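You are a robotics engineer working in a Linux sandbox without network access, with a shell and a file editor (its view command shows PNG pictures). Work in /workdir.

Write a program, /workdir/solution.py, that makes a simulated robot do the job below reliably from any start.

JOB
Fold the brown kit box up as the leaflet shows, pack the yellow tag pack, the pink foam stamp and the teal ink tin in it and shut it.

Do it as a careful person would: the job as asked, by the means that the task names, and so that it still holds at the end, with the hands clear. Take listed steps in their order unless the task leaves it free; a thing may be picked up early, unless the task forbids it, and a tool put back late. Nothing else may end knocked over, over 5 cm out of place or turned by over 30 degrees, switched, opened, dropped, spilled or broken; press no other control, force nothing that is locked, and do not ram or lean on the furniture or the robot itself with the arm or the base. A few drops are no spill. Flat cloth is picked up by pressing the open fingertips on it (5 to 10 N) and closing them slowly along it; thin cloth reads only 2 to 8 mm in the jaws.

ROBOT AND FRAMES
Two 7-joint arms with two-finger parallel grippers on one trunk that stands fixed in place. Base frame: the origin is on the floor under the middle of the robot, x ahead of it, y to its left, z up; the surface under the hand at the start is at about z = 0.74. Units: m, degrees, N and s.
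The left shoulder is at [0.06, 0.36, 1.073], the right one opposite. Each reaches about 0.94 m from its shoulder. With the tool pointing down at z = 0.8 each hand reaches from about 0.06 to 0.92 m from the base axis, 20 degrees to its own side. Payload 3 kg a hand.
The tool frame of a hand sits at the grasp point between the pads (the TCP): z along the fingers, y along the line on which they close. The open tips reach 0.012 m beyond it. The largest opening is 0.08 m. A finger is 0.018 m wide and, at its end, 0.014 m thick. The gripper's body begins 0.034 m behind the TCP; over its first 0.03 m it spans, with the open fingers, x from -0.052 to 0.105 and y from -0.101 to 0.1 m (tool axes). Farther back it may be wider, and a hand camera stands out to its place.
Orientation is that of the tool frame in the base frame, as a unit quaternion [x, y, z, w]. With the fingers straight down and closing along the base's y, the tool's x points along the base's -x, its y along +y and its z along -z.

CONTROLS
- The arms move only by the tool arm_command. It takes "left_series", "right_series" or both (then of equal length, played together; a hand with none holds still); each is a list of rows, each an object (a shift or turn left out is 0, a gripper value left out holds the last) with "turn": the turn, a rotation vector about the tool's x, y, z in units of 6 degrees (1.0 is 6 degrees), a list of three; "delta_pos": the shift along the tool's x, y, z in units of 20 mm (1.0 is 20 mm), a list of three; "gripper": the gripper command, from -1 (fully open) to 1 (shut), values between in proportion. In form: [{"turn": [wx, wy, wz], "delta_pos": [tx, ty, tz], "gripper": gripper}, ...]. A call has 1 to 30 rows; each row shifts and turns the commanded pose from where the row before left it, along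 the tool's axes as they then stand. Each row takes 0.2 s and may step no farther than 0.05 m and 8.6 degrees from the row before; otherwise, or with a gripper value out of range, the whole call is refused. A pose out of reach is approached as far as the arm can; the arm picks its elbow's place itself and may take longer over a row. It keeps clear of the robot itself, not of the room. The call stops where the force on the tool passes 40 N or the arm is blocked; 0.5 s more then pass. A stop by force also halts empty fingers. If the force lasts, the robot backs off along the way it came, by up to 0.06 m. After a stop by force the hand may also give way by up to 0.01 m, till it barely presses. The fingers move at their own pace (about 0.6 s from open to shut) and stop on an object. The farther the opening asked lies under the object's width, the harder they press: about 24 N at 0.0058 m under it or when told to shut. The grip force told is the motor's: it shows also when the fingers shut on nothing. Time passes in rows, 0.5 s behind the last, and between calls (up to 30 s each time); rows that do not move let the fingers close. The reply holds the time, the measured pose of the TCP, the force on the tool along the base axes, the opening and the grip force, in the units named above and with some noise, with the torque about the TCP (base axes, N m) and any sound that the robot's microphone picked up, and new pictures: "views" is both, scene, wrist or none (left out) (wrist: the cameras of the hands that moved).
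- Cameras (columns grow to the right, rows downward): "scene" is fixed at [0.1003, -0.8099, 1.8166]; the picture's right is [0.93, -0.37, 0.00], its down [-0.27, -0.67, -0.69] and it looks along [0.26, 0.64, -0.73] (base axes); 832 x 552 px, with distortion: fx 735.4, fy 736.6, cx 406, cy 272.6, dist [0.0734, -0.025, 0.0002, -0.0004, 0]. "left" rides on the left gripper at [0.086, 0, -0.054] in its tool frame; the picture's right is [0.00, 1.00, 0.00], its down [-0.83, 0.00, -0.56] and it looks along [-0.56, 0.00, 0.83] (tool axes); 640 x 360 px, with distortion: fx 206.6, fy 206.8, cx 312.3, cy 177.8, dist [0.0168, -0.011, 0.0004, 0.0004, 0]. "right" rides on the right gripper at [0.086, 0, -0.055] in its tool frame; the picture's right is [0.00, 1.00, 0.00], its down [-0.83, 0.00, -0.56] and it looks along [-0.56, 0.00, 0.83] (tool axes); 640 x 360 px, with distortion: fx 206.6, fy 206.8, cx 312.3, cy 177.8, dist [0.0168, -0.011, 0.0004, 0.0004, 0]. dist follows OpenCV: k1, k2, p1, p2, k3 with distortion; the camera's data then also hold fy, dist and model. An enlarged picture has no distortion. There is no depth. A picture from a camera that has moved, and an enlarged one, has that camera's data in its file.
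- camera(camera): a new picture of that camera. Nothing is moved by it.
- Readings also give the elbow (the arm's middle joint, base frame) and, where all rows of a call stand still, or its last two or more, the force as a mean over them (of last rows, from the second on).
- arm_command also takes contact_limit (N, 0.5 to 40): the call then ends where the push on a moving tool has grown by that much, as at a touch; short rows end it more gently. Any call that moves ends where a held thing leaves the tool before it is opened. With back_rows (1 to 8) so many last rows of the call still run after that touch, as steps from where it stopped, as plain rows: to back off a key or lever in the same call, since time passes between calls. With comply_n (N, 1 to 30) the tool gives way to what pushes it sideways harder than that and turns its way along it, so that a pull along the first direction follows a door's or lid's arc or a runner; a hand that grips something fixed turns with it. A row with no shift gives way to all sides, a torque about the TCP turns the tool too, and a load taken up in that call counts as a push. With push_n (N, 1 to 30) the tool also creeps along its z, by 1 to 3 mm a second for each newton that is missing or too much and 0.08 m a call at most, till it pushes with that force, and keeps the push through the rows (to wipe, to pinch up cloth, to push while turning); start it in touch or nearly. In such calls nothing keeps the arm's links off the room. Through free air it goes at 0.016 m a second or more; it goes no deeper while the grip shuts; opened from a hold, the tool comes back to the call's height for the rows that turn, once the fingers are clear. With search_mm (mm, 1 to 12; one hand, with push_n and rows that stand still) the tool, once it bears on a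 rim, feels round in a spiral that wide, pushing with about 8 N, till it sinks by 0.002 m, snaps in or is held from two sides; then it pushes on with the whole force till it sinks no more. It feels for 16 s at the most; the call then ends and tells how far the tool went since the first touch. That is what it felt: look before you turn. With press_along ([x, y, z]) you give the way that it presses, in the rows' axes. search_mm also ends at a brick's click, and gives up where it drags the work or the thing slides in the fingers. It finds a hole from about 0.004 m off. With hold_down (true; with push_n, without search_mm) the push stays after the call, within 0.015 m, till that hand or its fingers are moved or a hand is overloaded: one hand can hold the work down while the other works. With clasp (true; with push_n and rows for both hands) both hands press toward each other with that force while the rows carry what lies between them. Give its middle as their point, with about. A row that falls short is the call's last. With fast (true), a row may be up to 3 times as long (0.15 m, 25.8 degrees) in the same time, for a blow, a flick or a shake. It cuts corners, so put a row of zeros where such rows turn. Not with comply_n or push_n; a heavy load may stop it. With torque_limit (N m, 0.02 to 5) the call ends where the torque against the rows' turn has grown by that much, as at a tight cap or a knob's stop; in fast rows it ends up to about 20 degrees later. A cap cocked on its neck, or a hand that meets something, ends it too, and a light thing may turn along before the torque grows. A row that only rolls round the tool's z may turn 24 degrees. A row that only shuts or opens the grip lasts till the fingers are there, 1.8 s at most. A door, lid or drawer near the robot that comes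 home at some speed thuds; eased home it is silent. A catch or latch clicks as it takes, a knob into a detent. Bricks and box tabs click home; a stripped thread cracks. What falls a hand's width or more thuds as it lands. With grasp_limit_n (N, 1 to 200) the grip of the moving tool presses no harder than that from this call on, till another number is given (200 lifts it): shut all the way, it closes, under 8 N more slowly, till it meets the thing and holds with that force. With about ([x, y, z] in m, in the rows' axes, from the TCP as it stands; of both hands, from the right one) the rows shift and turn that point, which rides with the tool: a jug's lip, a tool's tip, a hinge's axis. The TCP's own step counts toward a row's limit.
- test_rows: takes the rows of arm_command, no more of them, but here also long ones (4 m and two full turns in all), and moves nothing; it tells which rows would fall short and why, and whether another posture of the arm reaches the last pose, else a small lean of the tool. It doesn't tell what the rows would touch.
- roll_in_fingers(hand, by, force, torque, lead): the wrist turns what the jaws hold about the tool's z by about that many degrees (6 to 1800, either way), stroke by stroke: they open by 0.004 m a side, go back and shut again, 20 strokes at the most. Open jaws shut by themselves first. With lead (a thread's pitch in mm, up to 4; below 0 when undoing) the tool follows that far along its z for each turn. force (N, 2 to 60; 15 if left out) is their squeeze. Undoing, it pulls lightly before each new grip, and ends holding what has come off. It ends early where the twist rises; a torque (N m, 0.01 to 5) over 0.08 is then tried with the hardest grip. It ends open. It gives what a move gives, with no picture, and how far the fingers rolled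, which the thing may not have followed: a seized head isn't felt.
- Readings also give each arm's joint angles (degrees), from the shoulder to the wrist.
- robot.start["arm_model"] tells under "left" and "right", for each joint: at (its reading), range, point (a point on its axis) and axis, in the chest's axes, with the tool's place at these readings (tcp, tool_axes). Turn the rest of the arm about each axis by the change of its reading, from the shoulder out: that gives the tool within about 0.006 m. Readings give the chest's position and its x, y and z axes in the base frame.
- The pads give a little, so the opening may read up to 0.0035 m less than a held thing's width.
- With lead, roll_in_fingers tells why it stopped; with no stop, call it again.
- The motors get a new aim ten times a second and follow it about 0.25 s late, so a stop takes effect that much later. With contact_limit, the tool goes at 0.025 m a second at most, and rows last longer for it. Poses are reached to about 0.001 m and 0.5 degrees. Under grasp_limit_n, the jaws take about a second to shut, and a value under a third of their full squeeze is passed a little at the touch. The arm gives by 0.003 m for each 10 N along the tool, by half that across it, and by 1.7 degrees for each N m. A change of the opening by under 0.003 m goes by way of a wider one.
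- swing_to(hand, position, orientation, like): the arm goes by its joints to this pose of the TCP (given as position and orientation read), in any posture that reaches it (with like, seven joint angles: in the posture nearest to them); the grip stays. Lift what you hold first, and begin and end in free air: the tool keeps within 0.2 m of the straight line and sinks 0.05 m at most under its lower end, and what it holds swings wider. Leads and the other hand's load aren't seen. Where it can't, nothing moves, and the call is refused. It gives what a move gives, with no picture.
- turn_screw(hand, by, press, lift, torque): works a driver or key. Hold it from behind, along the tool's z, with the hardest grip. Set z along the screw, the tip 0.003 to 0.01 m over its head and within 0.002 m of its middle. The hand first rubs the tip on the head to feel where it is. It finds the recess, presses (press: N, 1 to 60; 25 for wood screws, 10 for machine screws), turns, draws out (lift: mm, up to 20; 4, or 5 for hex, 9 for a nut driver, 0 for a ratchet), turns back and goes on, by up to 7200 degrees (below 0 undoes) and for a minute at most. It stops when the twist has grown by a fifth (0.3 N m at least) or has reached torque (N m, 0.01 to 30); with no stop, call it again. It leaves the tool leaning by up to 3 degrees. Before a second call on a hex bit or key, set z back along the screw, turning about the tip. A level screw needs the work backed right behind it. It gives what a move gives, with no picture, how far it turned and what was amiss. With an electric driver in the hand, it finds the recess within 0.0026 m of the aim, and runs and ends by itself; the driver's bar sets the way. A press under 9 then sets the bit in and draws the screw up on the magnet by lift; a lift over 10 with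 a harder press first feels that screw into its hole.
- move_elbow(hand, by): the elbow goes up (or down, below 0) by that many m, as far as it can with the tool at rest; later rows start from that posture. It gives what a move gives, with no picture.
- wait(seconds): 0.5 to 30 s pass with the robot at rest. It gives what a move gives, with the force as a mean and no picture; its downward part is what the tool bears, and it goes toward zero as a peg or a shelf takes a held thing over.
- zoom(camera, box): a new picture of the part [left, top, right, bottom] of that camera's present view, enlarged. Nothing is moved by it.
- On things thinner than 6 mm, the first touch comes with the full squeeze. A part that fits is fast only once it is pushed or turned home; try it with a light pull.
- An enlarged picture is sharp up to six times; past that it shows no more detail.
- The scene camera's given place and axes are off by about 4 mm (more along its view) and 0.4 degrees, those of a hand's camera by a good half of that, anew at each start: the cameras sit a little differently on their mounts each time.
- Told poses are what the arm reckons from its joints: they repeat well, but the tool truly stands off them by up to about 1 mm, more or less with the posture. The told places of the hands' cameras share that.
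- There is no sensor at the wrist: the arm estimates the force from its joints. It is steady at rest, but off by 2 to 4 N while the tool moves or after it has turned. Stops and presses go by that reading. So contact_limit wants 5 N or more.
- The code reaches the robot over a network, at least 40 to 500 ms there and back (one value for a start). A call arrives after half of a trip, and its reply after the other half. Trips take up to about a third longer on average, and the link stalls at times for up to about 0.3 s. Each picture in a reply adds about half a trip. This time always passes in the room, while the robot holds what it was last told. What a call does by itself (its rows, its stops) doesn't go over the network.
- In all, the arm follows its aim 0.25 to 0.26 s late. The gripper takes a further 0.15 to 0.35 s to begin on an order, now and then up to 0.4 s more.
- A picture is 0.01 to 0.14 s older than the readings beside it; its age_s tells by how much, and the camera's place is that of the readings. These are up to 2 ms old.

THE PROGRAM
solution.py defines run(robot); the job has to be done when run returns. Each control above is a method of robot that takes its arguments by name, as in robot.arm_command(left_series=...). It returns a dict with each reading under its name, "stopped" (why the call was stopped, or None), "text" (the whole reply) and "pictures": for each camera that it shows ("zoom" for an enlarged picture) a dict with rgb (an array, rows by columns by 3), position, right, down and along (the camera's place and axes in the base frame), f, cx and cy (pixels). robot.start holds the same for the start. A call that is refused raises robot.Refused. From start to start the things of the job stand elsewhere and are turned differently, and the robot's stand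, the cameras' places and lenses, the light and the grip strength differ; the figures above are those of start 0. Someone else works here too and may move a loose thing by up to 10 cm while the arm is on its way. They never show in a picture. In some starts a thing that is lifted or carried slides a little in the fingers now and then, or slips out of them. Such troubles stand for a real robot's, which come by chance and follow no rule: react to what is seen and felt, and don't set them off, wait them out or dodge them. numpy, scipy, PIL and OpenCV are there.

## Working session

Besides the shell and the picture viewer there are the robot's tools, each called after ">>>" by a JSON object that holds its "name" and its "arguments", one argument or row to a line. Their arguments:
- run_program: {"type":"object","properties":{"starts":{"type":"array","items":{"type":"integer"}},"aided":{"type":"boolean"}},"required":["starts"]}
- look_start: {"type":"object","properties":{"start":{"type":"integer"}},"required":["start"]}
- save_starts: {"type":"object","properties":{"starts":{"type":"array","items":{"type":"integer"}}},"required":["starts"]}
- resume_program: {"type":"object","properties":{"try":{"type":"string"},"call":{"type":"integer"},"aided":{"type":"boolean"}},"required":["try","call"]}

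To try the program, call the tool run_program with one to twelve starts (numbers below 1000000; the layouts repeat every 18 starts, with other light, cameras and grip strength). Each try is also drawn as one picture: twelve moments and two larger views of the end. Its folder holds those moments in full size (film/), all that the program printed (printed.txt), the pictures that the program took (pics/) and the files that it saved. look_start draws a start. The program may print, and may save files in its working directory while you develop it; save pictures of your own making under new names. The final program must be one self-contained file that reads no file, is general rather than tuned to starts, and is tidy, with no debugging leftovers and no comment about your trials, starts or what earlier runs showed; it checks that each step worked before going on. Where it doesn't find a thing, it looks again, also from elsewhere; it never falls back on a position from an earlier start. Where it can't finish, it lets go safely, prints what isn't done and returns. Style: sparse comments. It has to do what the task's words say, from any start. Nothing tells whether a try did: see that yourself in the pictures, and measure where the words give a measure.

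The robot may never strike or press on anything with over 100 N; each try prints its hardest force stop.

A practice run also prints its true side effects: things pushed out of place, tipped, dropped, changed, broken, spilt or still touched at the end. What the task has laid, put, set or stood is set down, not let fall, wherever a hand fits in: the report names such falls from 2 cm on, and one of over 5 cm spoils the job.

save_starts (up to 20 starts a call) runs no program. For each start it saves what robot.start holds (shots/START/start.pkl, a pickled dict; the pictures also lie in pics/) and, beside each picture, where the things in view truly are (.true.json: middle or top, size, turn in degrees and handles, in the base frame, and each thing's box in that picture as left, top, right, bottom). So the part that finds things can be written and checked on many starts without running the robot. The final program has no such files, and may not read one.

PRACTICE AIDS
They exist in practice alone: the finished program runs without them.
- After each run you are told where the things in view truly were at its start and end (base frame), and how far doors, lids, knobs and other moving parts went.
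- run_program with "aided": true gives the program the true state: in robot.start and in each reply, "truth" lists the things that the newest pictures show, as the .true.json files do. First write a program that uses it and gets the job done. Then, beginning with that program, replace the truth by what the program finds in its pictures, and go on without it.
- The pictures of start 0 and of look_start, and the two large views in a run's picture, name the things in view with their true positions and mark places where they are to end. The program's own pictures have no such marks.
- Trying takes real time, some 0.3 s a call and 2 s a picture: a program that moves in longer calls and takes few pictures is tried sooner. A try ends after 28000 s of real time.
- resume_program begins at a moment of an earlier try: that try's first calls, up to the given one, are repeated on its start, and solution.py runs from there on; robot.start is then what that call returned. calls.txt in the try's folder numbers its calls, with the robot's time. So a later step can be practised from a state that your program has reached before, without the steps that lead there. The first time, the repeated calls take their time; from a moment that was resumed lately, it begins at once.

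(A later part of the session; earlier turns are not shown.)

```bash
cd /workdir/dev; cat e_job.py
```

```text
# ---------------------------------------------------------------- the job

OPENED = {"back wall": 42, "lid": 11}       # where the raised lid comes to rest


class Job:
    def __init__(self, robot):
        self.rig = Rig(robot)
        self.eyes = Eyes(self.rig)
        self.fold, self.packer = Folder(self.rig, self.eyes), Packer(self.rig, self.eyes)
        self.views, self.lid_moved = [], False

    def stand_back(self, **views):
        """Lift the hands clear, take them to their viewing poses and set the elbows."""
        rig = self.rig
        try:
            for hand in views:
                rig.ease(hand)
            if (rig.aimed("left").tip[:2] > (0.04, 0.22)).all():
                self.packer.withdraw()
            rig.go(**{hand: above(rig.aimed(hand), max(0, 0.085 - rig.aimed(hand).tip[2])) for hand in views})
            rig.go(hold=1, **views)
        except Hitch as hitch:
            print(f"on the way to a view: {hitch}")
            for hand, view in views.items():
                with suppress(Hitch):
                    rig.go(**{hand: moved(rig.aimed(hand), dz=max(0.01, 0.1 - rig.aimed(hand).tip[2]), width=OPEN)})
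                rig.swing(hand, view)
        for hand in views:
            rig.settle(hand, clear=True)

    def box_views(self, rise=0.0, nearer=0.0):
        x, up = np.clip(0.53 - self.rig.origin[0], -0.01, 0.07) - nearer, self.lid_moved
        self.stand_back(left=touch((x, 0.11 + rise / 2, 0.16 + rise), outward("left", 3), OPEN),
                        right=touch((x, -0.2 - 0.1 * up - rise / 2, 0.16 + 0.04 * up + rise), outward("right", 3), OPEN))
        return self.eyes.look(*HANDS)

    def survey(self, *outcomes):
        """Find the box and its hinge angles, if need be from higher up."""
        for rise in (0, 0.05, 0.1):
            try:
                self.views = self.box_views(rise)
            except Hitch as hitch:
                print(f"looking at the box: {hitch}")
                continue
            if self.eyes.locate(self.views, outcomes):
                return
        raise Hitch("the box is not to be seen")

    def seek(self, *names):
        """Look for these items from one place after another."""
        rig, missing = self.rig, set(names)
        for x, y, z, lean in ((0.56, 0.33, 0.18, -22), (0.52, 0.2, 0.16, -8), (0.6, 0.38, 0.12, -15), (0.56, 0.05, 0.18, 0)):
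            if missing:
                tip = rig.axes.T @ ((x, y, BOARD_Z + z) - rig.origin)
                self.stand_back(left=touch(np.minimum(tip, (0.07, 1, 1)), outward("left", lean), OPEN))
                missing -= self.eyes.find_items(self.eyes.look("left"))
        if missing:
            raise Hitch("not to be seen: " + ", ".join(missing))

    def check_item(self, name):
        self.survey(*[OPENED] * self.lid_moved)
        if name not in self.eyes.find_items(self.views[:1]):
            self.seek(name)
        print("item", name, item_error(self.eyes, name), (self.packer.prism(name).centre * 1000).round())  #D

    def loosen(self):
        """Let go of whatever the fingers press on, without dragging it."""
        for hand in HANDS:
            if self.rig.reply[hand + "_finger_force"] > 2 and self.rig.width(hand) > 0.001:
                with suppress(Hitch):
                    self.rig.release(hand, min(OPEN, max(0.03, self.rig.width(hand) + 0.01)))

    def attempt(self, name, act, done, look, tries=3):
        """Act and look until it is done; tells whether it is."""
        for _ in range(tries):
            if done():
                break
            stage(self.rig, name)  #D
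            try:
                act()
            except Hitch as hitch:
                print(f"{name}: {hitch}")
                self.loosen()
            stage(self.rig, name + ">", **AFTER.get(name, {}))  #D
            look()
            log(self.rig, "== " + name + " " + pose_error(self.eyes), None)  #D
        return done()

    def crease(self, name, act, station, least, *outcomes):
        """A folding step at its station: done when these hinges rest beyond their least angles."""
        def act_there():
            station()
            stage(self.rig, name)  #D
            act()

        def done():
            return all(self.eyes.angle[hinge] > angle for hinge, angle in least.items())

        def look():
            self.survey(*outcomes)
            if not done():
                self.eyes.locate(self.views + self.box_views(nearer=0.07), outcomes, (0,))
        if not self.attempt(name, act_there, done, look, 5):
            raise Hitch(f"the step '{name}' did not hold")

    def inset(self):
        edge, axes = self.eyes.board
        return (self.rig.origin - edge) @ axes[:, 0]

    def line(self, inset, y):
        """Where the line this far in from the board's near edge has this y."""
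        (x0, y0, _), (s, c) = self.eyes.board[0], sincos(heading(self.eyes.board[1]))
        return x0 + (inset - (y - y0) * s) / c

    def handy_x(self, y, to_leaflet):
        farthest = min(self.line(self.eyes.leaflet - to_leaflet, y + dy) for dy in (-0.2, 0.13))
        return max(min(0.56, farthest), *(self.line(0.1, y + dy) for dy in (-0.08, 0.08)))

    def station(self, hand, side, x, y, yaw, near=0.01):
        """Each group of steps has a place where the arms reach well and keep clear of each other; gives the way to get there."""
        rig, origin = self.rig, np.array([x, y, BOARD_Z])
        return lambda: self.attempt("carry", lambda: self.fold.carry(hand, side, origin, yaw),
                                    lambda: np.linalg.norm(rig.origin - origin) < near and abs(heading(rig.axes) - yaw) < 4, self.survey)

    def begin(self):
        eyes = self.eyes
        views = eyes.look(*HANDS, pictures=self.rig.robot.start["pictures"])
        if not eyes.find_blank(views, 0.2):
            views = self.box_views(0.15)
            if not eyes.find_blank(views, 0.25):
                raise Hitch("the blank is not to be seen")
        closer = self.box_views()
        if not (eyes.find_blank(views + closer, 0) or eyes.find_blank(closer, 0.15)):
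            raise Hitch("the blank is not to be seen")
        log(self.rig, "== begin " + pose_error(eyes), None)  #D
        eyes.find_board(views + closer)
        print("board", ((eyes.board[0] - self.rig.origin) @ self.rig.axes * 1000).round(), round(heading(eyes.board[1]) - heading(self.rig.axes), 1), round(eyes.leaflet, 3), round(eyes.board_end, 3))  #D
        self.home_y, self.home_yaw = self.rig.origin[1], heading(eyes.board[1])
        self.seek(*ITEMS)

    def make_room(self):
        for name in ITEMS:
            if not self.attempt("park", lambda: self.packer.move(name), lambda: not self.packer.in_the_way(name), lambda: self.check_item(name), 5):
                raise Hitch(f"the {name} lies in the way")

    def sides(self):
        def station():
            self.attempt("shove", lambda: self.fold.shove(self.inset() - 0.1), lambda: self.inset() < 0.108, self.survey)
        for end, act in (("far", self.fold.far_side), ("near", self.fold.near_side)):
            self.crease(f"{end} side", act, station, {f"{end} side": 70}, {f"{end} side": 85, f"{end} front ear": -12, f"{end} back ear": -12})

    def tray_station(self):
        y = min(self.home_y, -0.04)
        return self.station("right", 1, self.handy_x(y, 0.212), y, max(self.home_yaw, 0))

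    def front_ears(self):
        ears = ("far front ear", "near front ear")
        self.crease("front ears", self.fold.front_ears, self.tray_station(), dict.fromkeys(ears, 70), dict.fromkeys(ears, 86))

    def front_wall(self):
        self.crease("front wall", self.fold.front_wall, self.tray_station(), {"front wall": 75, "wall top": 60},
                    LATCHED, {"front wall": 46, "wall top": 54, "inner wall": 58})
        self.eyes.fixed = LATCHED
        self.eyes.locate(self.views)

    def back_ears(self):
        ears = ("far back ear", "near back ear")
        self.crease("back ears", self.fold.back_ears, self.tray_station(), dict.fromkeys(ears, 75), dict.fromkeys(ears, 90))

    def wings_and_flap(self):
        y = min(self.home_y + 0.1, 0.06)
        station = self.station("left", 1, self.line(0.097, y - 0.2), y, min(self.home_yaw, 0))
        self.crease("far wing", self.fold.far_wing, station, {"far wing": 38}, {"far wing": 54})
        self.crease("near wing", self.fold.near_wing, station, {"near wing": 38}, {"near wing": 54})
        station = self.station("left", -1, self.handy_x(y, 0.182), y, 0, 0.025)
        self.crease("flap", self.fold.start_flap, station, {"flap": 22}, {"flap": 41})
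        self.crease("flap crease", self.fold.crease_flap, station, {"flap": 76}, {"flap": 90})

    def lid_station(self, near):
        y = max(self.home_y - 0.14, -0.075)
        return self.station("left", -1, self.handy_x(y, 0.182), y, 3, near)

    def back_wall(self):
        def act():
            self.lid_moved = True
            self.fold.back_wall()
        self.crease("back wall", act, self.lid_station(0.01), {"back wall": 25}, OPENED)

    def pack(self):
        packer = self.packer
        for name in ITEMS:
            self.attempt("pack", lambda: packer.move(name, ITEMS[name].slot), lambda: packer.packed(name), lambda: self.check_item(name), 6)
            if not packer.inside(name):
                raise Hitch(f"the {name} is not in the box")

    def shut(self):
        def act():
            if self.eyes.angle["lid"] > 30:
                raise Hitch("the lid is half shut")
            self.fold.shut()
        self.crease("shut", act, self.lid_station(0.025), {"back wall": 82, "lid": 85, "far wing": 60, "near wing": 60}, SHUT, OPENED, {"back wall": 70, "lid": 40})

    def run(self):
        stages = {"finding the things": self.begin, "making room": self.make_room, "sides up": self.sides, "front ears in": self.front_ears,
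                  "front wall up and latched": self.front_wall, "back ears in": self.back_ears, "wings and flap up": self.wings_and_flap,
                  "back wall up": self.back_wall, "packing": self.pack, "shutting the lid": self.shut}
        for index, work in enumerate(stages.values()):
            try:
                work()
            except Hitch as hitch:
                print(f"Giving up: {hitch}. Not done: {', '.join(list(stages)[index:])}.")
                self.loosen()
                for hand in HANDS:
                    with suppress(Hitch):
                        self.rig.go(**{hand: above(self.rig.aimed(hand), max(0, 0.16 - self.rig.aimed(hand).tip[2]))})
                return
        print("The box is folded, packed and shut.")


def run(robot):
    Job(robot).run()
```

```bash
cd /workdir/dev; cat d_pack.py
```

```text
# ---------------------------------------------------------------- packing

Item = namedtuple("Item", "colour half corner height symmetry slot")
ITEMS = {"yellow tag pack": Item("yellow", (0.024, 0.0425), 0, 0.018, 180, (0.034, -0.003)),
         "pink foam stamp": Item("pink", (0.0225, 0.0225), 0, 0.020, 90, (-0.034, -0.032)),
         "teal ink tin": Item("teal", (0.024, 0.024), 0.024, 0.021, 10, (-0.034, 0.026))}
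Prism = namedtuple("Prism", "centre yaw half top corner")


def grid(xs, ys, z):
    return [(x, y, z) for x in xs for y in ys]


def underside(width):
    """Points on the hand's lower faces, in tool axes from the middle of its tips."""
    points = grid((-.02, .02), np.linspace(-.101, .101, 11), -.046) + grid((-.052, -.036), (-.016, .016), -.050)
    points += grid((.085, .1, .113), (-.022, .022), -.058)
    for side in (1, -1):
        for out, z in ((0, 0), (FINGER, 0), (FINGER, -.018), (.02, -.033)):
            points += grid((-HALF_FINGER, 0, HALF_FINGER), (side * (width / 2 + out),), z)
    return np.array(points)


def outline_distance(points, half, corner):
    """Signed distance from a rectangle with round corners."""
    q = np.abs(points) - half + corner
    return np.linalg.norm(np.maximum(q, 0), axis=-1) + np.minimum(q.max(-1), 0) - corner


def clearance(points, prism):
    flat = outline_distance(((points - prism.centre) @ rot(EZ, prism.yaw))[:, :2], prism.half, prism.corner)
    rise = points[:, 2] - prism.top
    return (np.hypot(np.maximum(flat, 0), np.maximum(rise, 0)) + np.minimum(np.maximum(flat, rise), 0)).min()


def in_lane(pose):
    """Along the middle of the board the hand can travel and turn clear of the leaflet."""
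    return moved(pose, dx=np.clip(pose.tip[0], 0, 0.034) - pose.tip[0])


class Packer:
    """The left hand moves the items."""

    def __init__(self, rig, eyes):
        self.rig, self.eyes, self.go = rig, eyes, rig.go
        self.set_down = set()

    def prism(self, name):
        centre, yaw = self.eyes.items[name]
        item, rig = ITEMS[name], self.rig
        return Prism(rig.axes.T @ (centre - rig.origin), yaw - heading(rig.axes), item.half, centre[2] - BOARD_Z + item.height, item.corner)

    def inside(self, name):
        return self.eyes.angle["front wall"] > 70 and (abs(self.prism(name).centre[:2]) < (SIDE_X, EAR_Y)).all()

    def solids(self, name):
        """What the hand has to keep clear of: the other items, the leaflet, the box's walls and its lid."""
        rig, (edge, axes) = self.rig, self.eyes.board
        solids = [self.prism(other) for other in self.eyes.items if other != name]
        leaflet = edge + axes @ (self.eyes.leaflet + 0.105, -0.02, 0)
        solids.append(Prism(rig.axes.T @ (leaflet - rig.origin), heading(rig.axes.T @ axes), (0.09, 0.22), 0.3, 0))
        if self.eyes.angle["front wall"] > 70:
            solids += [Prism(side * SIDE_X * EX, 0, (0.002, 0.084), 0.056, 0) for side in (1, -1)]
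            solids += [Prism(side * EAR_Y * EY, 0, (0.094, 0.005), 0.056, 0) for side in (1, -1)]
            solids.append(Prism(-0.21 * EY, 0, (0.13, 0.09), 0.2, 0))
        return solids

    def stretch(self, pose):
        """How much farther the wrist could go from the shoulder."""
        p, R = self.rig.to_base(pose)
        x, y, z = (p - LEFT_SHOULDER) @ R
        return 0.712 - np.hypot(np.hypot(x, y) - 0.088, z - 0.21)

    def plan_grasp(self, name):
        """The grasp that leaves most room, also to the wall beside the table; the hand leans only to reach far."""
        rig, target, solids = self.rig, self.prism(name), self.solids(name)
        wall = max(0.53, self.eyes.items[name][0][1] + 0.11)
        azimuths = (target.yaw + 105 + np.arange(0, 360, ITEMS[name].symmetry)) % 360 - 15
        leans = (0, 8, 15, 22) if self.stretch(touch(target.centre, facing(90))) < 0.01 else (0,)
        options = []
        for azimuth, lean, tilt, play, height in product(azimuths[azimuths < 215], leans, (0, 4, -4, 8, -8), (0.009, 0.005), (0.006, 0.012)):
            pose = touch(target.centre + height * EZ, facing(azimuth, lean) @ rot(EX, tilt), 2 * (target.half[0] + play))
            points = underside(pose.width) @ pose.R.T + pose.tip
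            room = min(wall - (points @ rig.axes[1] + rig.origin[1]).max(), points[:, 2].min() - max(target.centre[2], 0) + 0.003,
                       self.stretch(pose), *(clearance(points, solid) for solid in solids))
            cost = 0.4 * height - 0.5 * play + 3e-4 * abs(tilt) + 0.002 * (lean > 0) + 1e-4 * lean + 1e-5 * abs(azimuth - 100)
            options.append((min(room, 0.006) - cost, room, pose))
        print("plan", name, "room %.0f az %.0f" % ((best := max(options, key=lambda option: option[0]))[1] * 1000, heading(best[2].R)), best[2].tip.round(3), np.degrees(np.arcsin(best[2].R[2, :2])).round())  #D
        return max(options, key=lambda option: option[0])[2]

    def withdraw(self):
        """Up, and to the middle of the board."""
        now = self.rig.aimed("left")
        raised = above(now, max(0, 0.08 - now.tip[2]))
        self.go(left=raised, step=0.02)
        self.go(left=in_lane(raised), step=0.03)

    def travel(self, pose):
        self.withdraw()
        self.go(left=[in_lane(pose), pose], step=0.03)

    def hover(self, pose):
        """Go there with the empty hand, by the joints, so that the elbow stays off the wall."""
        self.withdraw()
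        self.go(left=above(self.rig.aimed("left"), max(0, 0.13 - self.rig.aimed("left").tip[2]))._replace(width=pose.width))
        with suppress(Hitch):
            self.rig.swing("left", above(in_lane(pose), 0.03))
        self.go(left=[in_lane(pose), pose], hold=1)

    def look_again(self, name):
        """How far the item lies from where it was thought to."""
        before = self.prism(name)
        if name not in self.eyes.find_items(self.eyes.look("left")):
            raise Hitch(f"the {name} is no longer there")
        now, turn = self.prism(name), ITEMS[name].symmetry
        print("again", item_error(self.eyes, name), ((now.centre - before.centre) * 1000).round())  #D
        return (now.centre - before.centre)[:2], abs((now.yaw - before.yaw + turn / 2) % turn - turn / 2)

    def holding(self):
        return 0.04 < self.rig.width("left") < 0.053 and self.rig.reply["left_finger_force"] > 5

    def pick(self, name):
        """Look from above and once more just before the grasp, since the item may be moved meanwhile."""
        for _ in range(5):
            self.hover(above(self.plan_grasp(name), 0.1))
            self.rig.settle("left")
            shift, turn = self.look_again(name)
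            if np.linalg.norm(shift) > 0.015 or turn > 15:
                continue
            grasp = self.plan_grasp(name)
            self.go(left=[above(grasp, 0.1), above(grasp, 0.056 if self.inside(name) else 0.025)], hold=2)
            shift, turn = self.look_again(name)
            if np.linalg.norm(shift) < 0.007 and turn < 10:
                break
        else:
            raise Hitch(f"the {name} does not lie still")
        self.set_down.discard(name)
        self.go(left=grasp, step=0.005, contact_limit=12)
        self.go(left=moved(grasp, width=0.0), hold=3)
        if not self.holding():
            raise Hitch(f"the {name} is not in the fingers")
        return grasp

    def put(self, name, place):
        self.travel(above(place, 0.08 - place.tip[2]))
        if not self.holding():
            raise Hitch(f"the {name} has slipped")
        self.go(left=above(place, 0.008), step=0.005, contact_limit=10)
        self.go(left=place, step=0.004)
        print("low", self.rig.force("left").round())  #D
        self.go(left=moved(place, width=2 * ITEMS[name].half[0] + 0.007), hold=3)
        self.go(left=above(place, 0.08), step=0.02)

    def free_spot(self, name, R):
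        start = self.prism(name).centre
        others = [self.prism(other) for other in self.eyes.items if other != name]
        shape = np.r_[underside(0.064) @ R.T + 0.006 * EZ, grid((-.024, .024), (-.043, 0, .043), 0)]
        spots = np.array(grid(np.arange(-0.11, 0.08, 0.02), np.arange(0.27, 0.36, 0.02), 0))
        spots = [spot for spot in spots if (self.rig.origin + self.rig.axes @ spot)[0] > 0.42]
        return max(spots, key=lambda spot: min(0.02, *(clearance(shape + spot, o) for o in others)) - 0.02 * np.linalg.norm(spot - start))

    def move(self, name, slot=None):
        """Set the item down in its slot; without one, or when grasped at a slant, on a free spot. If that fails, put it back."""
        grasp = self.pick(name)._replace(width=None)
        lean = -np.degrees(np.arcsin(grasp.R[2, 0]))
        place = np.r_[slot, 2 * HALF] if slot and lean < 4 else self.free_spot(name, facing(90, lean))
        try:
            self.put(name, touch(place + (grasp.tip[2] - self.prism(name).centre[2] + 0.001) * EZ, facing(90, lean)))
        except Hitch:
            if self.holding():
                self.put(name, grasp)
            raise
        self.set_down.add(name)

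    def in_the_way(self, name):
        """Whether the item lies where the blank will be pushed."""
        edge = np.array(grid(np.linspace(-0.18, 0.092, 40), (0.16, 0.18, 0.199), 0))
        return clearance(edge, self.prism(name)) < 0.005

    def packed(self, name):
        return name in self.set_down and np.linalg.norm(self.prism(name).centre[:2] - ITEMS[name].slot) < 0.012
```

```bash
cd /workdir/dev; cat f_eyes.py
```

```text
# ---------------------------------------------------------------- seeing

PRINT = len(PANELS) + 1                     # label of the print on the lid's outside


def draw_blank():
    """The flat blank as a picture of panel numbers, 1 mm a pixel."""
    labels = np.zeros((700, 320), np.uint8)
    for label, part in enumerate(PANELS.values(), 1):
        cv2.fillPoly(labels, [np.int32((part.outline * 1000 + (160, 350)) * 16)], label, shift=4)
    return labels


def edge_points(outline, spacing=0.005):
    """Points along an outline and their outward normals."""
    points, normals = [], []
    turn = np.sign(cv2.contourArea(np.float32(outline), True))
    for a, b in zip(outline, np.roll(outline, -1, 0)):
        count = int(np.linalg.norm(b - a) / spacing)
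        for i in range(count):
            points.append(a + (b - a) * (i + 0.5) / count)
            normals.append(turn * np.array([b[1] - a[1], a[0] - b[0]]) / np.linalg.norm(b - a))
    return np.pad(points, ((0, 0), (0, 1))), np.pad(normals, ((0, 0), (0, 1)))


BLANK = draw_blank()
EDGES = [edge_points(part.outline) for part in PANELS.values()]


def fold_up(state):
    """Where each panel's mid-plane lies in the base frame; state: x, y, yaw and the hinge angles."""
    frames = {"base": (rot(EZ, state[2]), np.array([state[0], state[1], BOARD_Z + HALF]))}
    for name, angle in zip(HINGES, state[3:]):
        parent, outward, crease, _ = PANELS[name]
        (R, t), turn = frames[parent], rot((outward[1], -outward[0], 0), angle)
        frames[name] = R @ turn, t + crease * R @ (outward - turn @ outward)
    return list(frames.values())


def cast(frames, eye, rays):
    """The number of the panel that each ray meets first, or 0."""
    depth, labels = np.full(len(rays), np.inf), np.zeros(len(rays), int)
    for label, (name, (R, t)) in enumerate(zip(PANELS, frames), 1):
        o, d = (eye - t) @ R, rays @ R
        s = -o[2] / np.where(d[:, 2] == 0, 1e-9, d[:, 2])
        x, y = 1000 * (o[0] + s * d[:, 0]), 1000 * (o[1] + s * d[:, 1])
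        hit = (s > 0) & (s < depth) & (BLANK[np.clip(y + 350.5, 0, 699).astype(int), np.clip(x + 160.5, 0, 319).astype(int)] == label)
        depth[hit], labels[hit] = s[hit], label
        if name == "lid" and o[2] < 0:
            labels[hit & (abs(x) < 78) & (abs(y + 211) < 67)] = PRINT
    return labels


class View:
    """A hand camera's picture without its distortion. `mounts` correct the cameras' told places and turns."""

    def __init__(self, picture, hand, width, mounts, origin):
        self.hand, self.mounts = hand, mounts
        self.told = np.array(picture["position"]), np.array([picture[axis] for axis in ("right", "down", "along")]).T
        self.focal, self.centre = np.array([picture["f"], picture.get("fy", picture["f"])]), np.array([picture["cx"], picture["cy"]])
        K = np.r_[np.c_[np.diag(self.focal), self.centre], [EZ]]
        self.rgb = cv2.GaussianBlur(cv2.undistort(np.float32(picture["rgb"]), K, np.array(picture["dist"])), (0, 0), 0.7)
        self.free = self.clear_of_fingers(width)
        logs = np.log(self.rgb + 4) - self.board_colour(origin)
        self.shade = shade = logs[..., 1]
        red, blue = logs[..., 0] - shade, logs[..., 2] - shade
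        self.card = np.clip((red - blue - 0.22) / 0.14, 0, 1) * (red > 0.06) * (red < 0.5) * (blue < -0.05) * (red + blue > -0.4)
        self.colour = {"pink": (red > 0.3) & (blue > 0.03), "teal": (red < -0.2) & (shade > -0.1), "yellow": (red + blue < -0.33) & (red > -0.1) & (shade > 0.6),
                       "white": (shade > 0.6) & (red < 0.12), "brown": self.card > 0.5}

    def clear_of_fingers(self, width):
        free = np.zeros(self.rgb.shape[:2], np.uint8)
        free[4:-4, 4:-4] = 1
        for side in (1, -1):
            finger = grid((-.011, .011), side * (width / 2 + np.array([-.002, .016])), .003)
            finger += grid((-.016, .022), side * (width / 2 + np.array([0, .04])), -.05)
            q = (np.array(finger) - (0.086, 0, -0.055 - TIP)) @ np.array([EY, (-0.829, 0, -0.559), (-0.559, 0, 0.829)]).T
            cv2.fillConvexPoly(free, cv2.convexHull(np.int32(q[:, :2] / q[:, 2:] * self.focal + self.centre)), 0)
        return free > 0

    def board_colour(self, origin):
        """The black board takes out the colour cast: it is the least brown of what is dark round the box."""
        spots = self.project(origin + grid(np.arange(-0.12, 0.2, 0.008), np.arange(-0.4, 0.55, 0.008), 0))
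        logs = np.log(self.sample(cv2.blur(self.rgb, (7, 7)), spots)[self.sample(self.free, spots) > 0.99] + 4)
        if len(logs) < 50:
            raise Hitch("the board is out of view")
        logs = logs[logs[:, 1] < np.percentile(logs[:, 1], 10) + 0.35]
        brown = logs[:, 0] - logs[:, 2]
        return np.median(logs[brown < np.percentile(brown, 15) + 0.1], 0)

    def camera(self, mount=None):
        mount = self.mounts[self.hand] if mount is None else mount
        return self.told[0] + self.told[1] @ mount[:3], self.told[1] @ rot(mount[3:], 1)

    def project(self, points, mount=None):
        eye, R = self.camera(mount)
        q = (points - eye) @ R
        return q[..., :2] / np.maximum(q[..., 2:], 1e-3) * self.focal + self.centre

    def rays(self, pixels):
        eye, R = self.camera()
        return eye, np.c_[(pixels - self.centre) / self.focal, np.ones(len(pixels))] @ R.T

    def sample(self, image, pixels):
        return cv2.remap(np.float32(image), np.float32(pixels).reshape(len(pixels), -1, 2), None, cv2.INTER_LINEAR).reshape(*pixels.shape[:-1], *image.shape[2:])

    def focus(self, state, margin):
        """Choose the pixels round the box that `misfit` compares."""
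        corners = np.concatenate([np.pad(part.outline, ((0, 0), (0, 1))) @ R.T + t for part, (R, t) in zip(PANELS.values(), fold_up(state))])
        near = np.zeros(self.free.shape, np.uint8)
        around = corners[:, None] + margin * np.r_[np.eye(3), -np.eye(3)[:2]]
        cv2.fillConvexPoly(near, cv2.convexHull(np.int32(self.project(around.reshape(-1, 3)).clip(-3000, 3000))), 1)
        v, u = np.nonzero(near & self.free)
        keep = (v % 3 == 0) & ((u + 2 * v // 3) % 5 == 0)
        self.chosen = self.rays(np.c_[u, v][keep]), self.card[v, u][keep], self.shade[v, u][keep]

    def backdrop(self):
        """Where the chosen pixels' rays meet the level of the board."""
        eye, rays = self.chosen[0]
        return eye + rays * (BOARD_Z - eye[2]) / np.minimum(rays[:, 2:], -1e-3)

    def misfit(self, frames, trust=1):
        """Counts card where there should be none (as far as the backdrop is trusted), the reverse, and uneven light within a panel."""
        rays, card, shade = self.chosen
        labels = cast(frames, *rays)
        face = (labels > 0) & (labels < PRINT)
        mean = np.bincount(labels, card * shade) / (np.bincount(labels, card) + 1e-6)
        return np.where(face, 1 - card + 0.7 * card * np.minimum(abs(shade - mean[labels]) / 0.4, 1), card * trust).sum()

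    def find_steps(self, pixels, normals, reach):
        """How far along each normal the colour changes most, and whether it is a clear step."""
        offsets = np.arange(-reach - 1, reach + 1.1, 0.5)
        line = pixels[:, None] + offsets[:, None] * normals[:, None]
        along = normals[:, None, ::-1] * (1, -1)
        colours = sum(self.sample(self.rgb, line + k * along) for k in (-1.5, 0, 1.5)) / 3
        slope = np.linalg.norm(colours[:, 2:] - colours[:, :-2], axis=2)
        best = (slope * np.exp(-0.5 * (offsets[1:-1] / reach) ** 2))[:, 1:-1].argmax(1) + 1
        a, b, c = (slope[np.arange(len(best)), best + k] for k in (-1, 0, 1))
        peak = (b >= np.maximum(a, c)) & (b > 5)
        return offsets[best + 1] + 0.25 * (a - c) / np.minimum(a - 2 * b + c, -1e-6), peak

    def match_edges(self, frames, reach):
        """Pair the model's edges that stand out in this view with colour steps in the picture."""
        eye, parts = self.camera()[0], []
        for index, ((R, t), (points, normals)) in enumerate(zip(frames, EDGES)):
            toward = (eye - t) @ R - points
            rim_seen = (toward * normals).sum(1) > 0
            points = points + np.outer(np.sign(toward[:, 2]) * HALF * np.where(rim_seen, -np.clip(1.5 * normals @ R[2], 0, 1), 1), EZ)
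            pixels, beside, ahead = (self.project((points + 0.001 * way) @ R.T + t) for way in (0, normals, np.cross(normals, EZ)))
            across = (ahead - pixels)[:, ::-1] * (1, -1)
            across /= np.linalg.norm(across, axis=1, keepdims=True) + 1e-9
            across *= np.sign(((beside - pixels) * across).sum(1, keepdims=True))
            parts.append((np.full(len(points), index), points, pixels, across, np.linalg.norm(ahead - pixels, axis=1)))
        index, points, pixels, across, spacing = map(np.concatenate, zip(*parts))
        inside, outside = (cast(frames, *self.rays(pixels + k * across)) for k in (-3, 4))
        upward = np.array([R[:, 2] for R, _ in frames])
        bent = abs((upward[index] * upward[np.minimum(outside, PRINT - 1) - 1]).sum(1)) < 0.7
        seen = (inside == index + 1) & ((outside == 0) | bent & (outside < PRINT))
        seen &= self.sample(self.free, pixels[:, None] + reach * across[:, None] * [[-1.3], [1.3]]).min(1) > 0.99
        offset, clear = self.find_steps(pixels, across, reach)
        weight = clear * np.sqrt(np.minimum(spacing, 1)) * np.where(outside == 0, 1, 0.4)
        return [values[seen] for values in (index, points, across, (pixels * across).sum(1) + offset, outside == 0, weight)]

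    def edge_errors(self, match, frames, mount=None):
        index, points, across, target = match[:4]
        Rs, ts = map(np.array, zip(*frames))
        return (self.project(np.einsum("nij,nj->ni", Rs[index], points) + ts[index], mount) * across).sum(1) - target

    def match_item(self, item, colour, middle, span, pitch, yaws):
        """The best place for the item's top face on a level grid round `middle`: (score, place, yaw)."""
        steps = np.arange(-round(span / pitch), round(span / pitch) + 1) * pitch
        places = middle + np.dstack([*np.meshgrid(steps, steps), np.zeros((len(steps),) * 2)])
        pixels = self.project(places + item.height * EZ)
        seen, own, white = (self.sample(mask & self.free, pixels) for mask in (True, self.colour[colour], self.colour["white"] & ~self.colour[colour]))
        disc = cv2.getStructuringElement(cv2.MORPH_ELLIPSE, (2 * round(0.022 / pitch) + 1,) * 2)
        white = np.minimum(white, cv2.morphologyEx(np.float32(own > 0.3), cv2.MORPH_CLOSE, disc))       # labels, not the table
        steps = np.arange(-round(0.058 / pitch), round(0.058 / pitch) + 1) * pitch
        best = (0, middle, 0)
        for yaw in yaws:
            depth = -outline_distance(np.dstack(np.meshgrid(steps, steps)) @ rot(EZ, yaw)[:2, :2], item.half, item.corner)
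            face, core, rim = (np.clip(0.5 + (depth - inset) / pitch, 0, 1) for inset in (0, 0.0055, -0.007))
            terms = ((own, 3 * face - rim), (white, 1.3 * face + 0.7 * core), (seen, -face), (own, face))
            *parts, share = (cv2.filter2D(image, -1, np.float32(kernel / face.sum()), borderType=cv2.BORDER_CONSTANT) for image, kernel in terms)
            score = sum(parts) * np.minimum(share / 0.2, 1)
            at = np.unravel_index(score.argmax(), score.shape)
            best = max(best, (score[at], places[at], yaw), key=lambda option: option[0])
        return best

    def find_item(self, item, colour, middle, span):
        yaws = np.arange(0, item.symmetry, 15)
        _, place, yaw = self.match_item(item, colour, middle, span, 0.004, yaws)
        return self.match_item(item, colour, place, 0.08, 0.001, yaw + np.arange(-10, 11, 2) if len(yaws) > 1 else yaws)


def fit_edges(views, state, spread, mounts=None):
    """Fit the state, and the cameras' mounts if given, to the edges; `spread` tells how far each value may stray.

    Also gives the share of the model's edges that the pictures bear out.
    """
    mounts = mounts or {}
    start = np.r_[state, np.zeros(6 * len(mounts))]
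    scale = np.r_[spread, (0.0018, 0.0018, 0.003, 0.2, 0.2, 0.15) * len(mounts)]

    def unpack(step):
        values = start + step * scale
        return values[:len(state)], dict(zip(mounts, values[len(state):].reshape(-1, 6)))

    def errors(step):
        state, tried = unpack(step)
        frames = fold_up(state)
        return np.concatenate([view.edge_errors(match, frames, tried.get(view.hand)) for view, match in zip(views, matches)])
    step = np.zeros(len(start))
    for reach in (6, 4, 3):
        matches = [view.match_edges(fold_up(unpack(step)[0]), reach) for view in views]
        outer, weight = (np.concatenate([match[k] for match in matches]) for k in (4, 5))
        step = least_squares(lambda step: np.r_[weight * np.arctan(errors(step)) / 1.5, step], step, method="lm", max_nfev=10 * len(step)).x
        mounts.update(unpack(step)[1])
    DBG[:] = matches  #D
    return unpack(step)[0], (outer & (weight > 0) & (abs(errors(step)) < 1.5)).sum() / max(outer.sum(), 60)
DBG = []  #D


def with_angles(state, angles):
    return np.r_[state[:3], [angles.get(hinge, now) for hinge, now in zip(HINGES, state[3:])]]


def fit_regions(views, state, outcomes, span):
    """Coarse fit: try each outcome, slide the box about and run the hinges that may have moved through their range."""
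    def cost(state):
        frames = fold_up(state)
        return sum(view.misfit(frames) for view in views)

    def slide(state, stride):
        least = cost(state)
        while stride > 0.0015:
            tries = [state + np.pad(sign * stride * way, (0, len(HINGES))) for way in np.diag([1, 1, 250]) for sign in (1, -1)]
            costs = [cost(tried) for tried in tries]
            if min(costs) < least:
                state, least = tries[np.argmin(costs)], min(costs)
            else:
                stride /= 2
        return state
    for view in views:
        view.focus(state, 0.08 + span)
    shifts = np.arange(-round(span / 0.05), round(span / 0.05) + 1) * 0.05
    starts = [with_angles(state, outcome) + np.pad((dx, dy), (0, len(state) - 2)) for outcome in [{}, *outcomes] for dx in shifts for dy in shifts]
    state = min((slide(start, 0.008 + span / 8) for start in sorted(starts, key=cost)[:3]), key=cost)
    for hinge in [hinge for hinge in HINGES if any(hinge in outcome for outcome in outcomes)]:
        now = state[3 + HINGES.index(hinge)]
        angles = [now, *range(-24 if "ear" in hinge else 0, 97, 6)]
        state = with_angles(state, {hinge: min(angles, key=lambda a: cost(with_angles(state, {hinge: a})) + min(0.5 * abs(a - now), 15))})
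    return slide(state, 0.002)


class Eyes:
    """Keeps track of the box's place (in the rig), its hinge angles, the items and the board."""

    def __init__(self, rig):
        self.rig, self.mounts = rig, {hand: np.zeros(6) for hand in HANDS}
        self.angle, self.fixed, self.items = dict.fromkeys(HINGES, 0.0), {}, {}
        self.board, self.leaflet, self.board_end = None, None, np.inf

    def look(self, *hands, pictures=None):
        pictures = pictures or {hand: self.rig.call("camera", camera=hand)["pictures"][hand] for hand in hands}
        return [View(pictures[hand], hand, self.rig.width(hand), self.mounts, self.rig.origin) for hand in hands]

    def state(self):
        return with_angles(np.r_[self.rig.origin[:2], heading(self.rig.axes), list(self.angle.values())], self.fixed)

    def adopt(self, state):
        self.rig.origin, self.rig.axes = np.array([state[0], state[1], BOARD_Z]), rot(EZ, state[2])
        self.angle = dict(zip(HINGES, state[3:]))

    def misfit(self, views, state):
        """Beyond the board there may be other brown things."""
        frames, (edge, axes) = fold_up(state), self.board
        across = [(view.backdrop() - edge) @ axes[:, 0] for view in views]
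        return np.mean([view.misfit(frames, np.where((x > 0) & (x < self.leaflet), 1, 0.05)) for view, x in zip(views, across)])

    def locate(self, views, outcomes=(), spans=(0, 0.15)):
        """Find the box near its last place, else farther off; `outcomes` are the hinge angles that it may have now."""
        outcomes = [{hinge: angle for hinge, angle in outcome.items() if hinge not in self.fixed} for outcome in outcomes]
        spread = [0.05 if hinge in self.fixed else 4 if any(hinge in outcome for outcome in outcomes) else 0.5 for hinge in HINGES]
        for span in spans:
            coarse = fit_regions(views, self.state(), outcomes, span)
            before = self.state()
            starts = coarse, np.r_[before[:3], coarse[3:]], *(with_angles(np.r_[coarse[:3], before[3:]], outcome) for outcome in [{}, *outcomes])
            fits = [fit_edges(views, start, np.r_[0.01, 0.01, 3, spread]) for start in np.unique(starts, axis=0)]
            self.fits = [(*fit, self.misfit(views, fit[0])) for fit in fits]  #D
            state, support = max(fits, key=lambda fit: fit[1] - self.misfit(views, fit[0]) / 1000)
            self.support = support  #D
            if support > 0.5:
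                self.adopt(state)
                return True
        return False

    def follow(self, views, angles):
        """Correct the box's place from a close view in which the hinges are held at these angles."""
        spread = [0.05 if hinge in self.fixed else 3 for hinge in HINGES]
        starts = [with_angles(self.state(), angles) + np.pad((0, dy, turn), (0, len(HINGES))) for dy, turn in product((0, 0.004), (0, 3))]
        state, support = max((fit_edges(views, start, np.r_[0.003, 0.003, 2, spread]) for start in starts), key=lambda fit: fit[1])
        self.support = support  #D
        if support > 0.3:
            self.adopt(state)

    def find_blank(self, views, span):
        """Views of the flat blank with the hands turned different ways also show how the cameras sit on them."""
        self.mounts.update({hand: np.zeros(6) for hand in HANDS})
        state = fit_regions(views, self.state(), [], span)
        state, support = fit_edges(views, state, np.r_[0.01, 0.01, 3, [0.05] * len(HINGES)], self.mounts)
        self.support = support  #D
        if support > 0.7:
            self.adopt(state)
        return support > 0.7

    def find_board(self, views):
        """The board's near edge beside the blank, how far beyond it the leaflet's foot stands, and the board's end behind the items."""
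        rig = self.rig

        def border(way, steps, lines):
            """Where it turns light, going this way along each line: the distance and the turn of that border."""
            found = []
            for view in views:
                spots = steps[:, None, None] * way + lines[:, None] * np.cross(EZ, way)
                pixels = view.project(spots @ rig.axes.T + rig.origin)
                light = view.sample(view.rgb[..., 2], pixels)
                rise = (light[4:] - light[:-4]) * (view.sample(view.free, pixels) > 0.99)[4:] * (light[:-4] > 0)
                least = 0.2 * np.median(view.rgb[view.shade > 0.8])
                found += [(steps[i + 2], line) for line, i, most in zip(lines, rise.argmax(0), rise.max(0)) if most > least]
            if len(found) < 10:
                raise Hitch("the board's edge or the leaflet is not to be seen")
            slope, distance = theilslopes(*np.array(found).T, method="joint")[:2]
            return distance, np.degrees(-np.arctan(slope))
        (edge, turn), (leaflet, _) = (border(way, np.arange(0.148, 0.3, 0.001), np.arange(-0.16, 0.16, 0.01)) for way in (-EX, EX))
        self.board, self.leaflet = (rig.origin - edge * rig.axes[:, 0], rig.axes @ rot(EZ, turn)), leaflet + edge
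        with suppress(Hitch):
            self.board_end = border(EY, np.arange(0.3, 0.55, 0.001), np.arange(-0.15, 0.15, 0.01))[0]

    def ground(self, place):
        """The level under an item: the box's base lies above the board, the table below it."""
        if (abs(self.rig.axes.T @ (place - self.rig.origin))[:2] < (SIDE_X, EAR_Y)).all():
            return 2 * HALF
        x, y, _ = (place - self.board[0]) @ self.board[1]
        return np.interp(max(-x, y - self.board_end), (0, 0.02, 0.028), (0, -0.003, -0.006))

    def find_items(self, views, names=ITEMS):
        """Note where these items are seen; gives their names."""
        seen = set()
        for name in names:
            item = ITEMS[name]
            found = [(*view.find_item(item, item.colour, self.rig.origin + (0, 0.25, 0), 0.45), view) for view in views]
            score, place, yaw, view = max(found, key=lambda option: option[0])
            self.scores = {**getattr(self, "scores", {}), name: score}  #D
            if score > 0.4:
                sight = place + item.height * EZ - view.camera()[0]
                self.items[name] = place + sight * self.ground(place) / sight[2], yaw
                seen.add(name)
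        return seen
```

```bash
cd /workdir/dev; cat aid.py eyes_fake.py rec.py lg.sh all.py
```

```text
# ---- development aids
np.set_printoptions(precision=4, suppress=True, linewidth=200)
SHORT = {"left side": "Ls", "right side": "Rs", "left front ear": "Lfe", "right front ear": "Rfe", "front wall": "Fw", "wall top": "Wt", "inner wall": "Iw",
         "left back ear": "Lbe", "right back ear": "Rbe", "back wall": "Bw", "lid": "Lid", "left lid wing": "Lw", "right lid wing": "Rw", "lid flap": "Fl"}
MINE = {"far side": "Ls", "near side": "Rs", "far front ear": "Lfe", "near front ear": "Rfe", "front wall": "Fw", "wall top": "Wt", "inner wall": "Iw",
        "far back ear": "Lbe", "near back ear": "Rbe", "back wall": "Bw", "lid": "Lid", "far wing": "Lw", "near wing": "Rw", "flap": "Fl"}
AFTER = {"far side": dict(Ls=85), "near side": dict(Rs=85), "front ears": dict(Lfe=84, Rfe=84), "front wall": dict(Fw=90, Wt=90, Iw=90, Ls=90, Rs=90), "back ears": dict(Lbe=90, Rbe=90),
         "far wing": dict(Lw=54), "near wing": dict(Rw=54), "flap": dict(Fl=42), "flap crease": dict(Fl=90), "back wall": dict(Bw=41, Lid=10), "shut": dict(Bw=90, Lid=90, Lw=88, Rw=88, Fl=90)}
def is_fake(rig): return getattr(rig.robot, "fake", False) is True
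def true_angles(T): return {v: T["brown kit box " + k]["now"] for k, v in SHORT.items() if "brown kit box " + k in T}
def angles(r):
    T = {t["name"]: t for t in (r.get("truth") or [])}; b = T.get("brown kit box")
    return " ".join(f"{k}={v:.0f}" for k, v in true_angles(T).items()) + (f" box={b['centre'][:2]} yaw={b['yaw']}" if b else "")
def stage(rig, name, **ang):
    _TAG[0] = name
    if is_fake(rig): rig.robot.tag = name; rig.robot.rig = rig; rig.robot.ang = {**getattr(rig.robot, "ang", {}), **ang}
def log(rig, tag, names):
    if is_fake(rig): return
    T = rig.robot.T; A = true_angles(T); b = T.get("brown kit box"); o = [rig.robot.i, tag]
    if names is not None: o += [h[0] + str((rig.measured(h).tip * 1000).round().astype(int).tolist()).replace(" ", "") + "F" + str(rig.force(h).round().astype(int).tolist()).replace(" ", "") for h in HANDS]
    else: o.append("t=%.0f" % rig.reply["time"])
    o += [f"{k}={v:.0f}" for k, v in A.items() if (names is None and abs(v) > 2 and k not in ('Ls Rs Lfe Rfe Fw Wt Iw'.split() if A.get('Fw', 0) > 85 else [])) or (names and k in names.split())]
    if b: o += ["d" + str((rig.axes.T @ (np.array(b["centre"]) - rig.origin) * 1000).round().astype(int).tolist()).replace(" ", ""), "%.0f" % ((b["yaw"] - heading(rig.axes)) % 360 - 180)]
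    print(*o, "sw%d,%d" % (rig.swivel("left"), rig.swivel("right")))
def held(rig, name):
    if is_fake(rig) or name not in rig.robot.T: return ""
    p, R = rig.tcp("left"); t = rig.robot.T[name]
    return ((np.array(t["centre"]) - p - TIP * R[:, 2]) @ R * 1000).round(1), round((t["yaw"] - heading(R) + 45) % 90 - 45), t["tilt"]
def tstate(T):
    A = true_angles(T); b = T['brown kit box']; st = np.array([*b['centre'][:2], (b['yaw'] % 360) - 180] + [A.get(MINE[h], 0) for h in HINGES], float)
    name = {v: k for k, v in SHORT.items()}; ref = {}
    for i, h in enumerate(HINGES):
        t = T.get('brown kit box ' + name[MINE[h]]); p = PANELS[h]
        if t is not None and 'ear' not in h and 'wing' not in h: ref[i + 1] = (p.outward * p.crease, np.array(t['pivot']))
    def err(x):
        F = fold_up(np.r_[x, st[3:]]); return np.concatenate([(F[k][0] @ a + F[k][1] - b_)[:2] for k, (a, b_) in ref.items()] + [x[:2] - st[:2], [(x[2] - st[2]) * .001]])
    st[:3] = least_squares(err, st[:3], loss="soft_l1", f_scale=.001).x
    return st
def pose_error(eyes):
    rig = eyes.rig
    if is_fake(rig): return ""
    s = eyes.state(); o = "sup%.2f" % eyes.support
    if "brown kit box" not in rig.robot.T: return o + " at%.3f,%.3f,%.1f " % tuple(s[:3]) + " ".join(f"{MINE[h]}={a:.0f}" for h, a in eyes.angle.items() if abs(a) > 4 and h not in eyes.fixed)
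    t = tstate(rig.robot.T); d = s - t
    return o + " err%.1f,%.1f,%.1f " % (*(d[:2] @ rig.axes[:2, :2] * 1000), d[2]) + " ".join(f"{MINE[h]}:{t[3+k]:.0f}~{s[3+k]:.0f}" for k, h in enumerate(HINGES) if abs(d[3 + k]) > 5)
def item_error(eyes, name):
    if is_fake(eyes.rig): return ""
    t = eyes.rig.robot.T.get(name); (p, yaw), k = eyes.items[name], ITEMS[name].symmetry
    return "sc%.2f " % eyes.scores[name] + ("err%.0f,%.0f,%.0f,%.0f" % (*((p + ITEMS[name].height / 2 * EZ - t["centre"]) * 1000), (yaw - t["yaw"] + k / 2) % k - k / 2) if t else "at%.3f,%.3f" % tuple(p[:2]))

_Eyes = Eyes
class FakeEyes(_Eyes):
    support = 1
    def look(s, *hands, pictures=None): return [0] * len(hands)
    def find_blank(s, views, span):
        b = s.rig.robot.T["brown kit box"]; s.adopt(np.r_[b["centre"][:2], b["yaw"] % 360 - 180, np.zeros(14)]); return True
    def find_board(s, views): s.board, s.leaflet = (s.rig.origin - .18 * s.rig.axes[:, 0], s.rig.axes.copy()), .347
    def locate(s, views, outcomes=(), spans=0): s.angle = {k: getattr(s.rig.robot, "ang", {}).get(v, 0) for k, v in MINE.items()}; return True
    def follow(s, *a): pass
    def find_items(s, views, names=ITEMS):
        rig = s.rig
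        for k in ITEMS: s.items.setdefault(k, (np.array([*rig.robot.T[k]["centre"][:2], BOARD_Z]), rig.robot.T[k]["yaw"]))
        if getattr(rig.robot, "put", None) is not None:
            k = min(s.items, key=lambda k: np.linalg.norm(s.items[k][0][:2] - rig.robot.got[:2])); s.items[k] = (np.array([*rig.robot.put[:2], BOARD_Z]), heading(rig.axes)); rig.robot.put = None
        return set(ITEMS)
def Eyes(rig): return FakeEyes(rig) if is_fake(rig) else _Eyes(rig)

# ---- development harness: records every call; replays a recording up to the moment a resumed try begins
import pickle as _pk, builtins as _bi, os as _os, traceback as _tb
_LOG = []
_LAST = [""]
def print(*a, **k):
    _LAST[0] = " ".join(map(str, a))
    if not _LOG: _LOG.append(open("log.txt", "w"))
    _bi.print(*a, file=_LOG[0], flush=True)
def _pack(r):
    r = dict(r); r["pictures"] = {k: {**p, "rgb": cv2.imencode(".png", p["rgb"], [cv2.IMWRITE_PNG_COMPRESSION, 1])[1]} for k, p in (r.get("pictures") or {}).items()}; return r
def _unpack(r):
    r = dict(r); r["pictures"] = {k: {**p, "rgb": cv2.imdecode(p["rgb"], 1)} for k, p in (r.get("pictures") or {}).items()}; return r
def _load(path):
    out = []
    with open(path, "rb") as f:
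        while True:
            try: out.append(_pk.load(f))
            except EOFError: return out
class _Proxy:
    fake = False
    def __init__(s, robot):
        s.robot = robot; s.Refused = robot.Refused; s.f = open("rec.pkl", "wb"); s.old = []; s.i = 0; s.start = robot.start; s.T = {}
        if robot.start["time"] > 0:
            old = _load(f"/workdir/runs/{_FROM}/rec.pkl")
            k = min(range(len(old)), key=lambda i: abs(old[i][2].get("time", -9) - robot.start["time"]))
            s.old = old[:k + 1]; s.start = _unpack(old[0][2]); _bi.print("replaying", k, "calls")
        s.keep(("start", {}, s.old[0][2] if s.old else _pack(s.start), None))
    def keep(s, e):
        _pk.dump(e, s.f); s.f.flush()
        for t in e[2].get("truth") or []: s.T[t["name"]] = t
    def __getattr__(s, name):
        def call(**kw):
            s.i += 1
            if s.i < len(s.old):
                e = s.old[s.i]
                if e[0] != name: raise SystemError(f"replay: call {s.i} was {e[0]}, now {name}")
                s.keep(e)
                if "refused" in e[2]: raise s.Refused(e[2]["refused"])
                return _unpack(e[2])
            if s.i == len(s.old): print("---- live from call", s.i)
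            try: r = getattr(s.robot, name)(**kw)
            except s.Refused as e:
                s.keep((name, kw, {"refused": str(e)}, _TAG[0])); raise
            s.keep((name, kw, _pack(r), _TAG[0])); return r
        return call
_TAG = [None]
_run = run
def run(robot):
    if getattr(robot, "fake", False) is True: return _run(robot)
    P = _Proxy(robot)
    try: _run(P)
    except Exception as e:
        print(_tb.format_exc()); _bi.print("FAILED", repr(e)[:200])
    _bi.print("END", _LAST[0][:90], _TAG[0], "call", P.i, angles({"truth": list(P.T.values())}))
#!/bin/bash
# unusual lines of the logs
for d in "$@"; do echo "--- $d"; grep -E "MISS|^[a-zA-Z ]*: |Hitch|Error|followed|== (begin|shut)" /workdir/runs/$d/log.txt | sed -E 's/ \(the readings.*//; s/; the commanded.*//; s/ (l\[|t=).*//' | cut -c1-150; grep -E " == " /workdir/runs/$d/log.txt | sed -E 's/^[0-9]+ == //; s/ sup.*//' | uniq -c | awk '$1>1{printf "%s %s%s x%d; ", $2,$3,$4,$1}'; grep -oE "sup0\.[0-9]+" /workdir/runs/$d/log.txt | sort | head -2 | tr '\n' ' '; echo; done
import sys, scan, fake
from multiprocessing import Pool
def job(n):
    st, t, q = fake.one(n); r = scan.margins(st)
    lf = min((d['leaf'][0], t + ':' + d['leaf'][1]) for t, d in st.items() if 'leaf' in d)
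    return f"{n}: " + ', '.join(f"{m:.1f} {w}" for m, w in r[:5] if m < 1.0) + (f" leaf {lf}" if lf[0] < 12 else '')
if __name__ == '__main__':
    with Pool(2) as p: print(*p.map(job, [int(a) for a in sys.argv[1:]] or range(18)), sep='\n')
```

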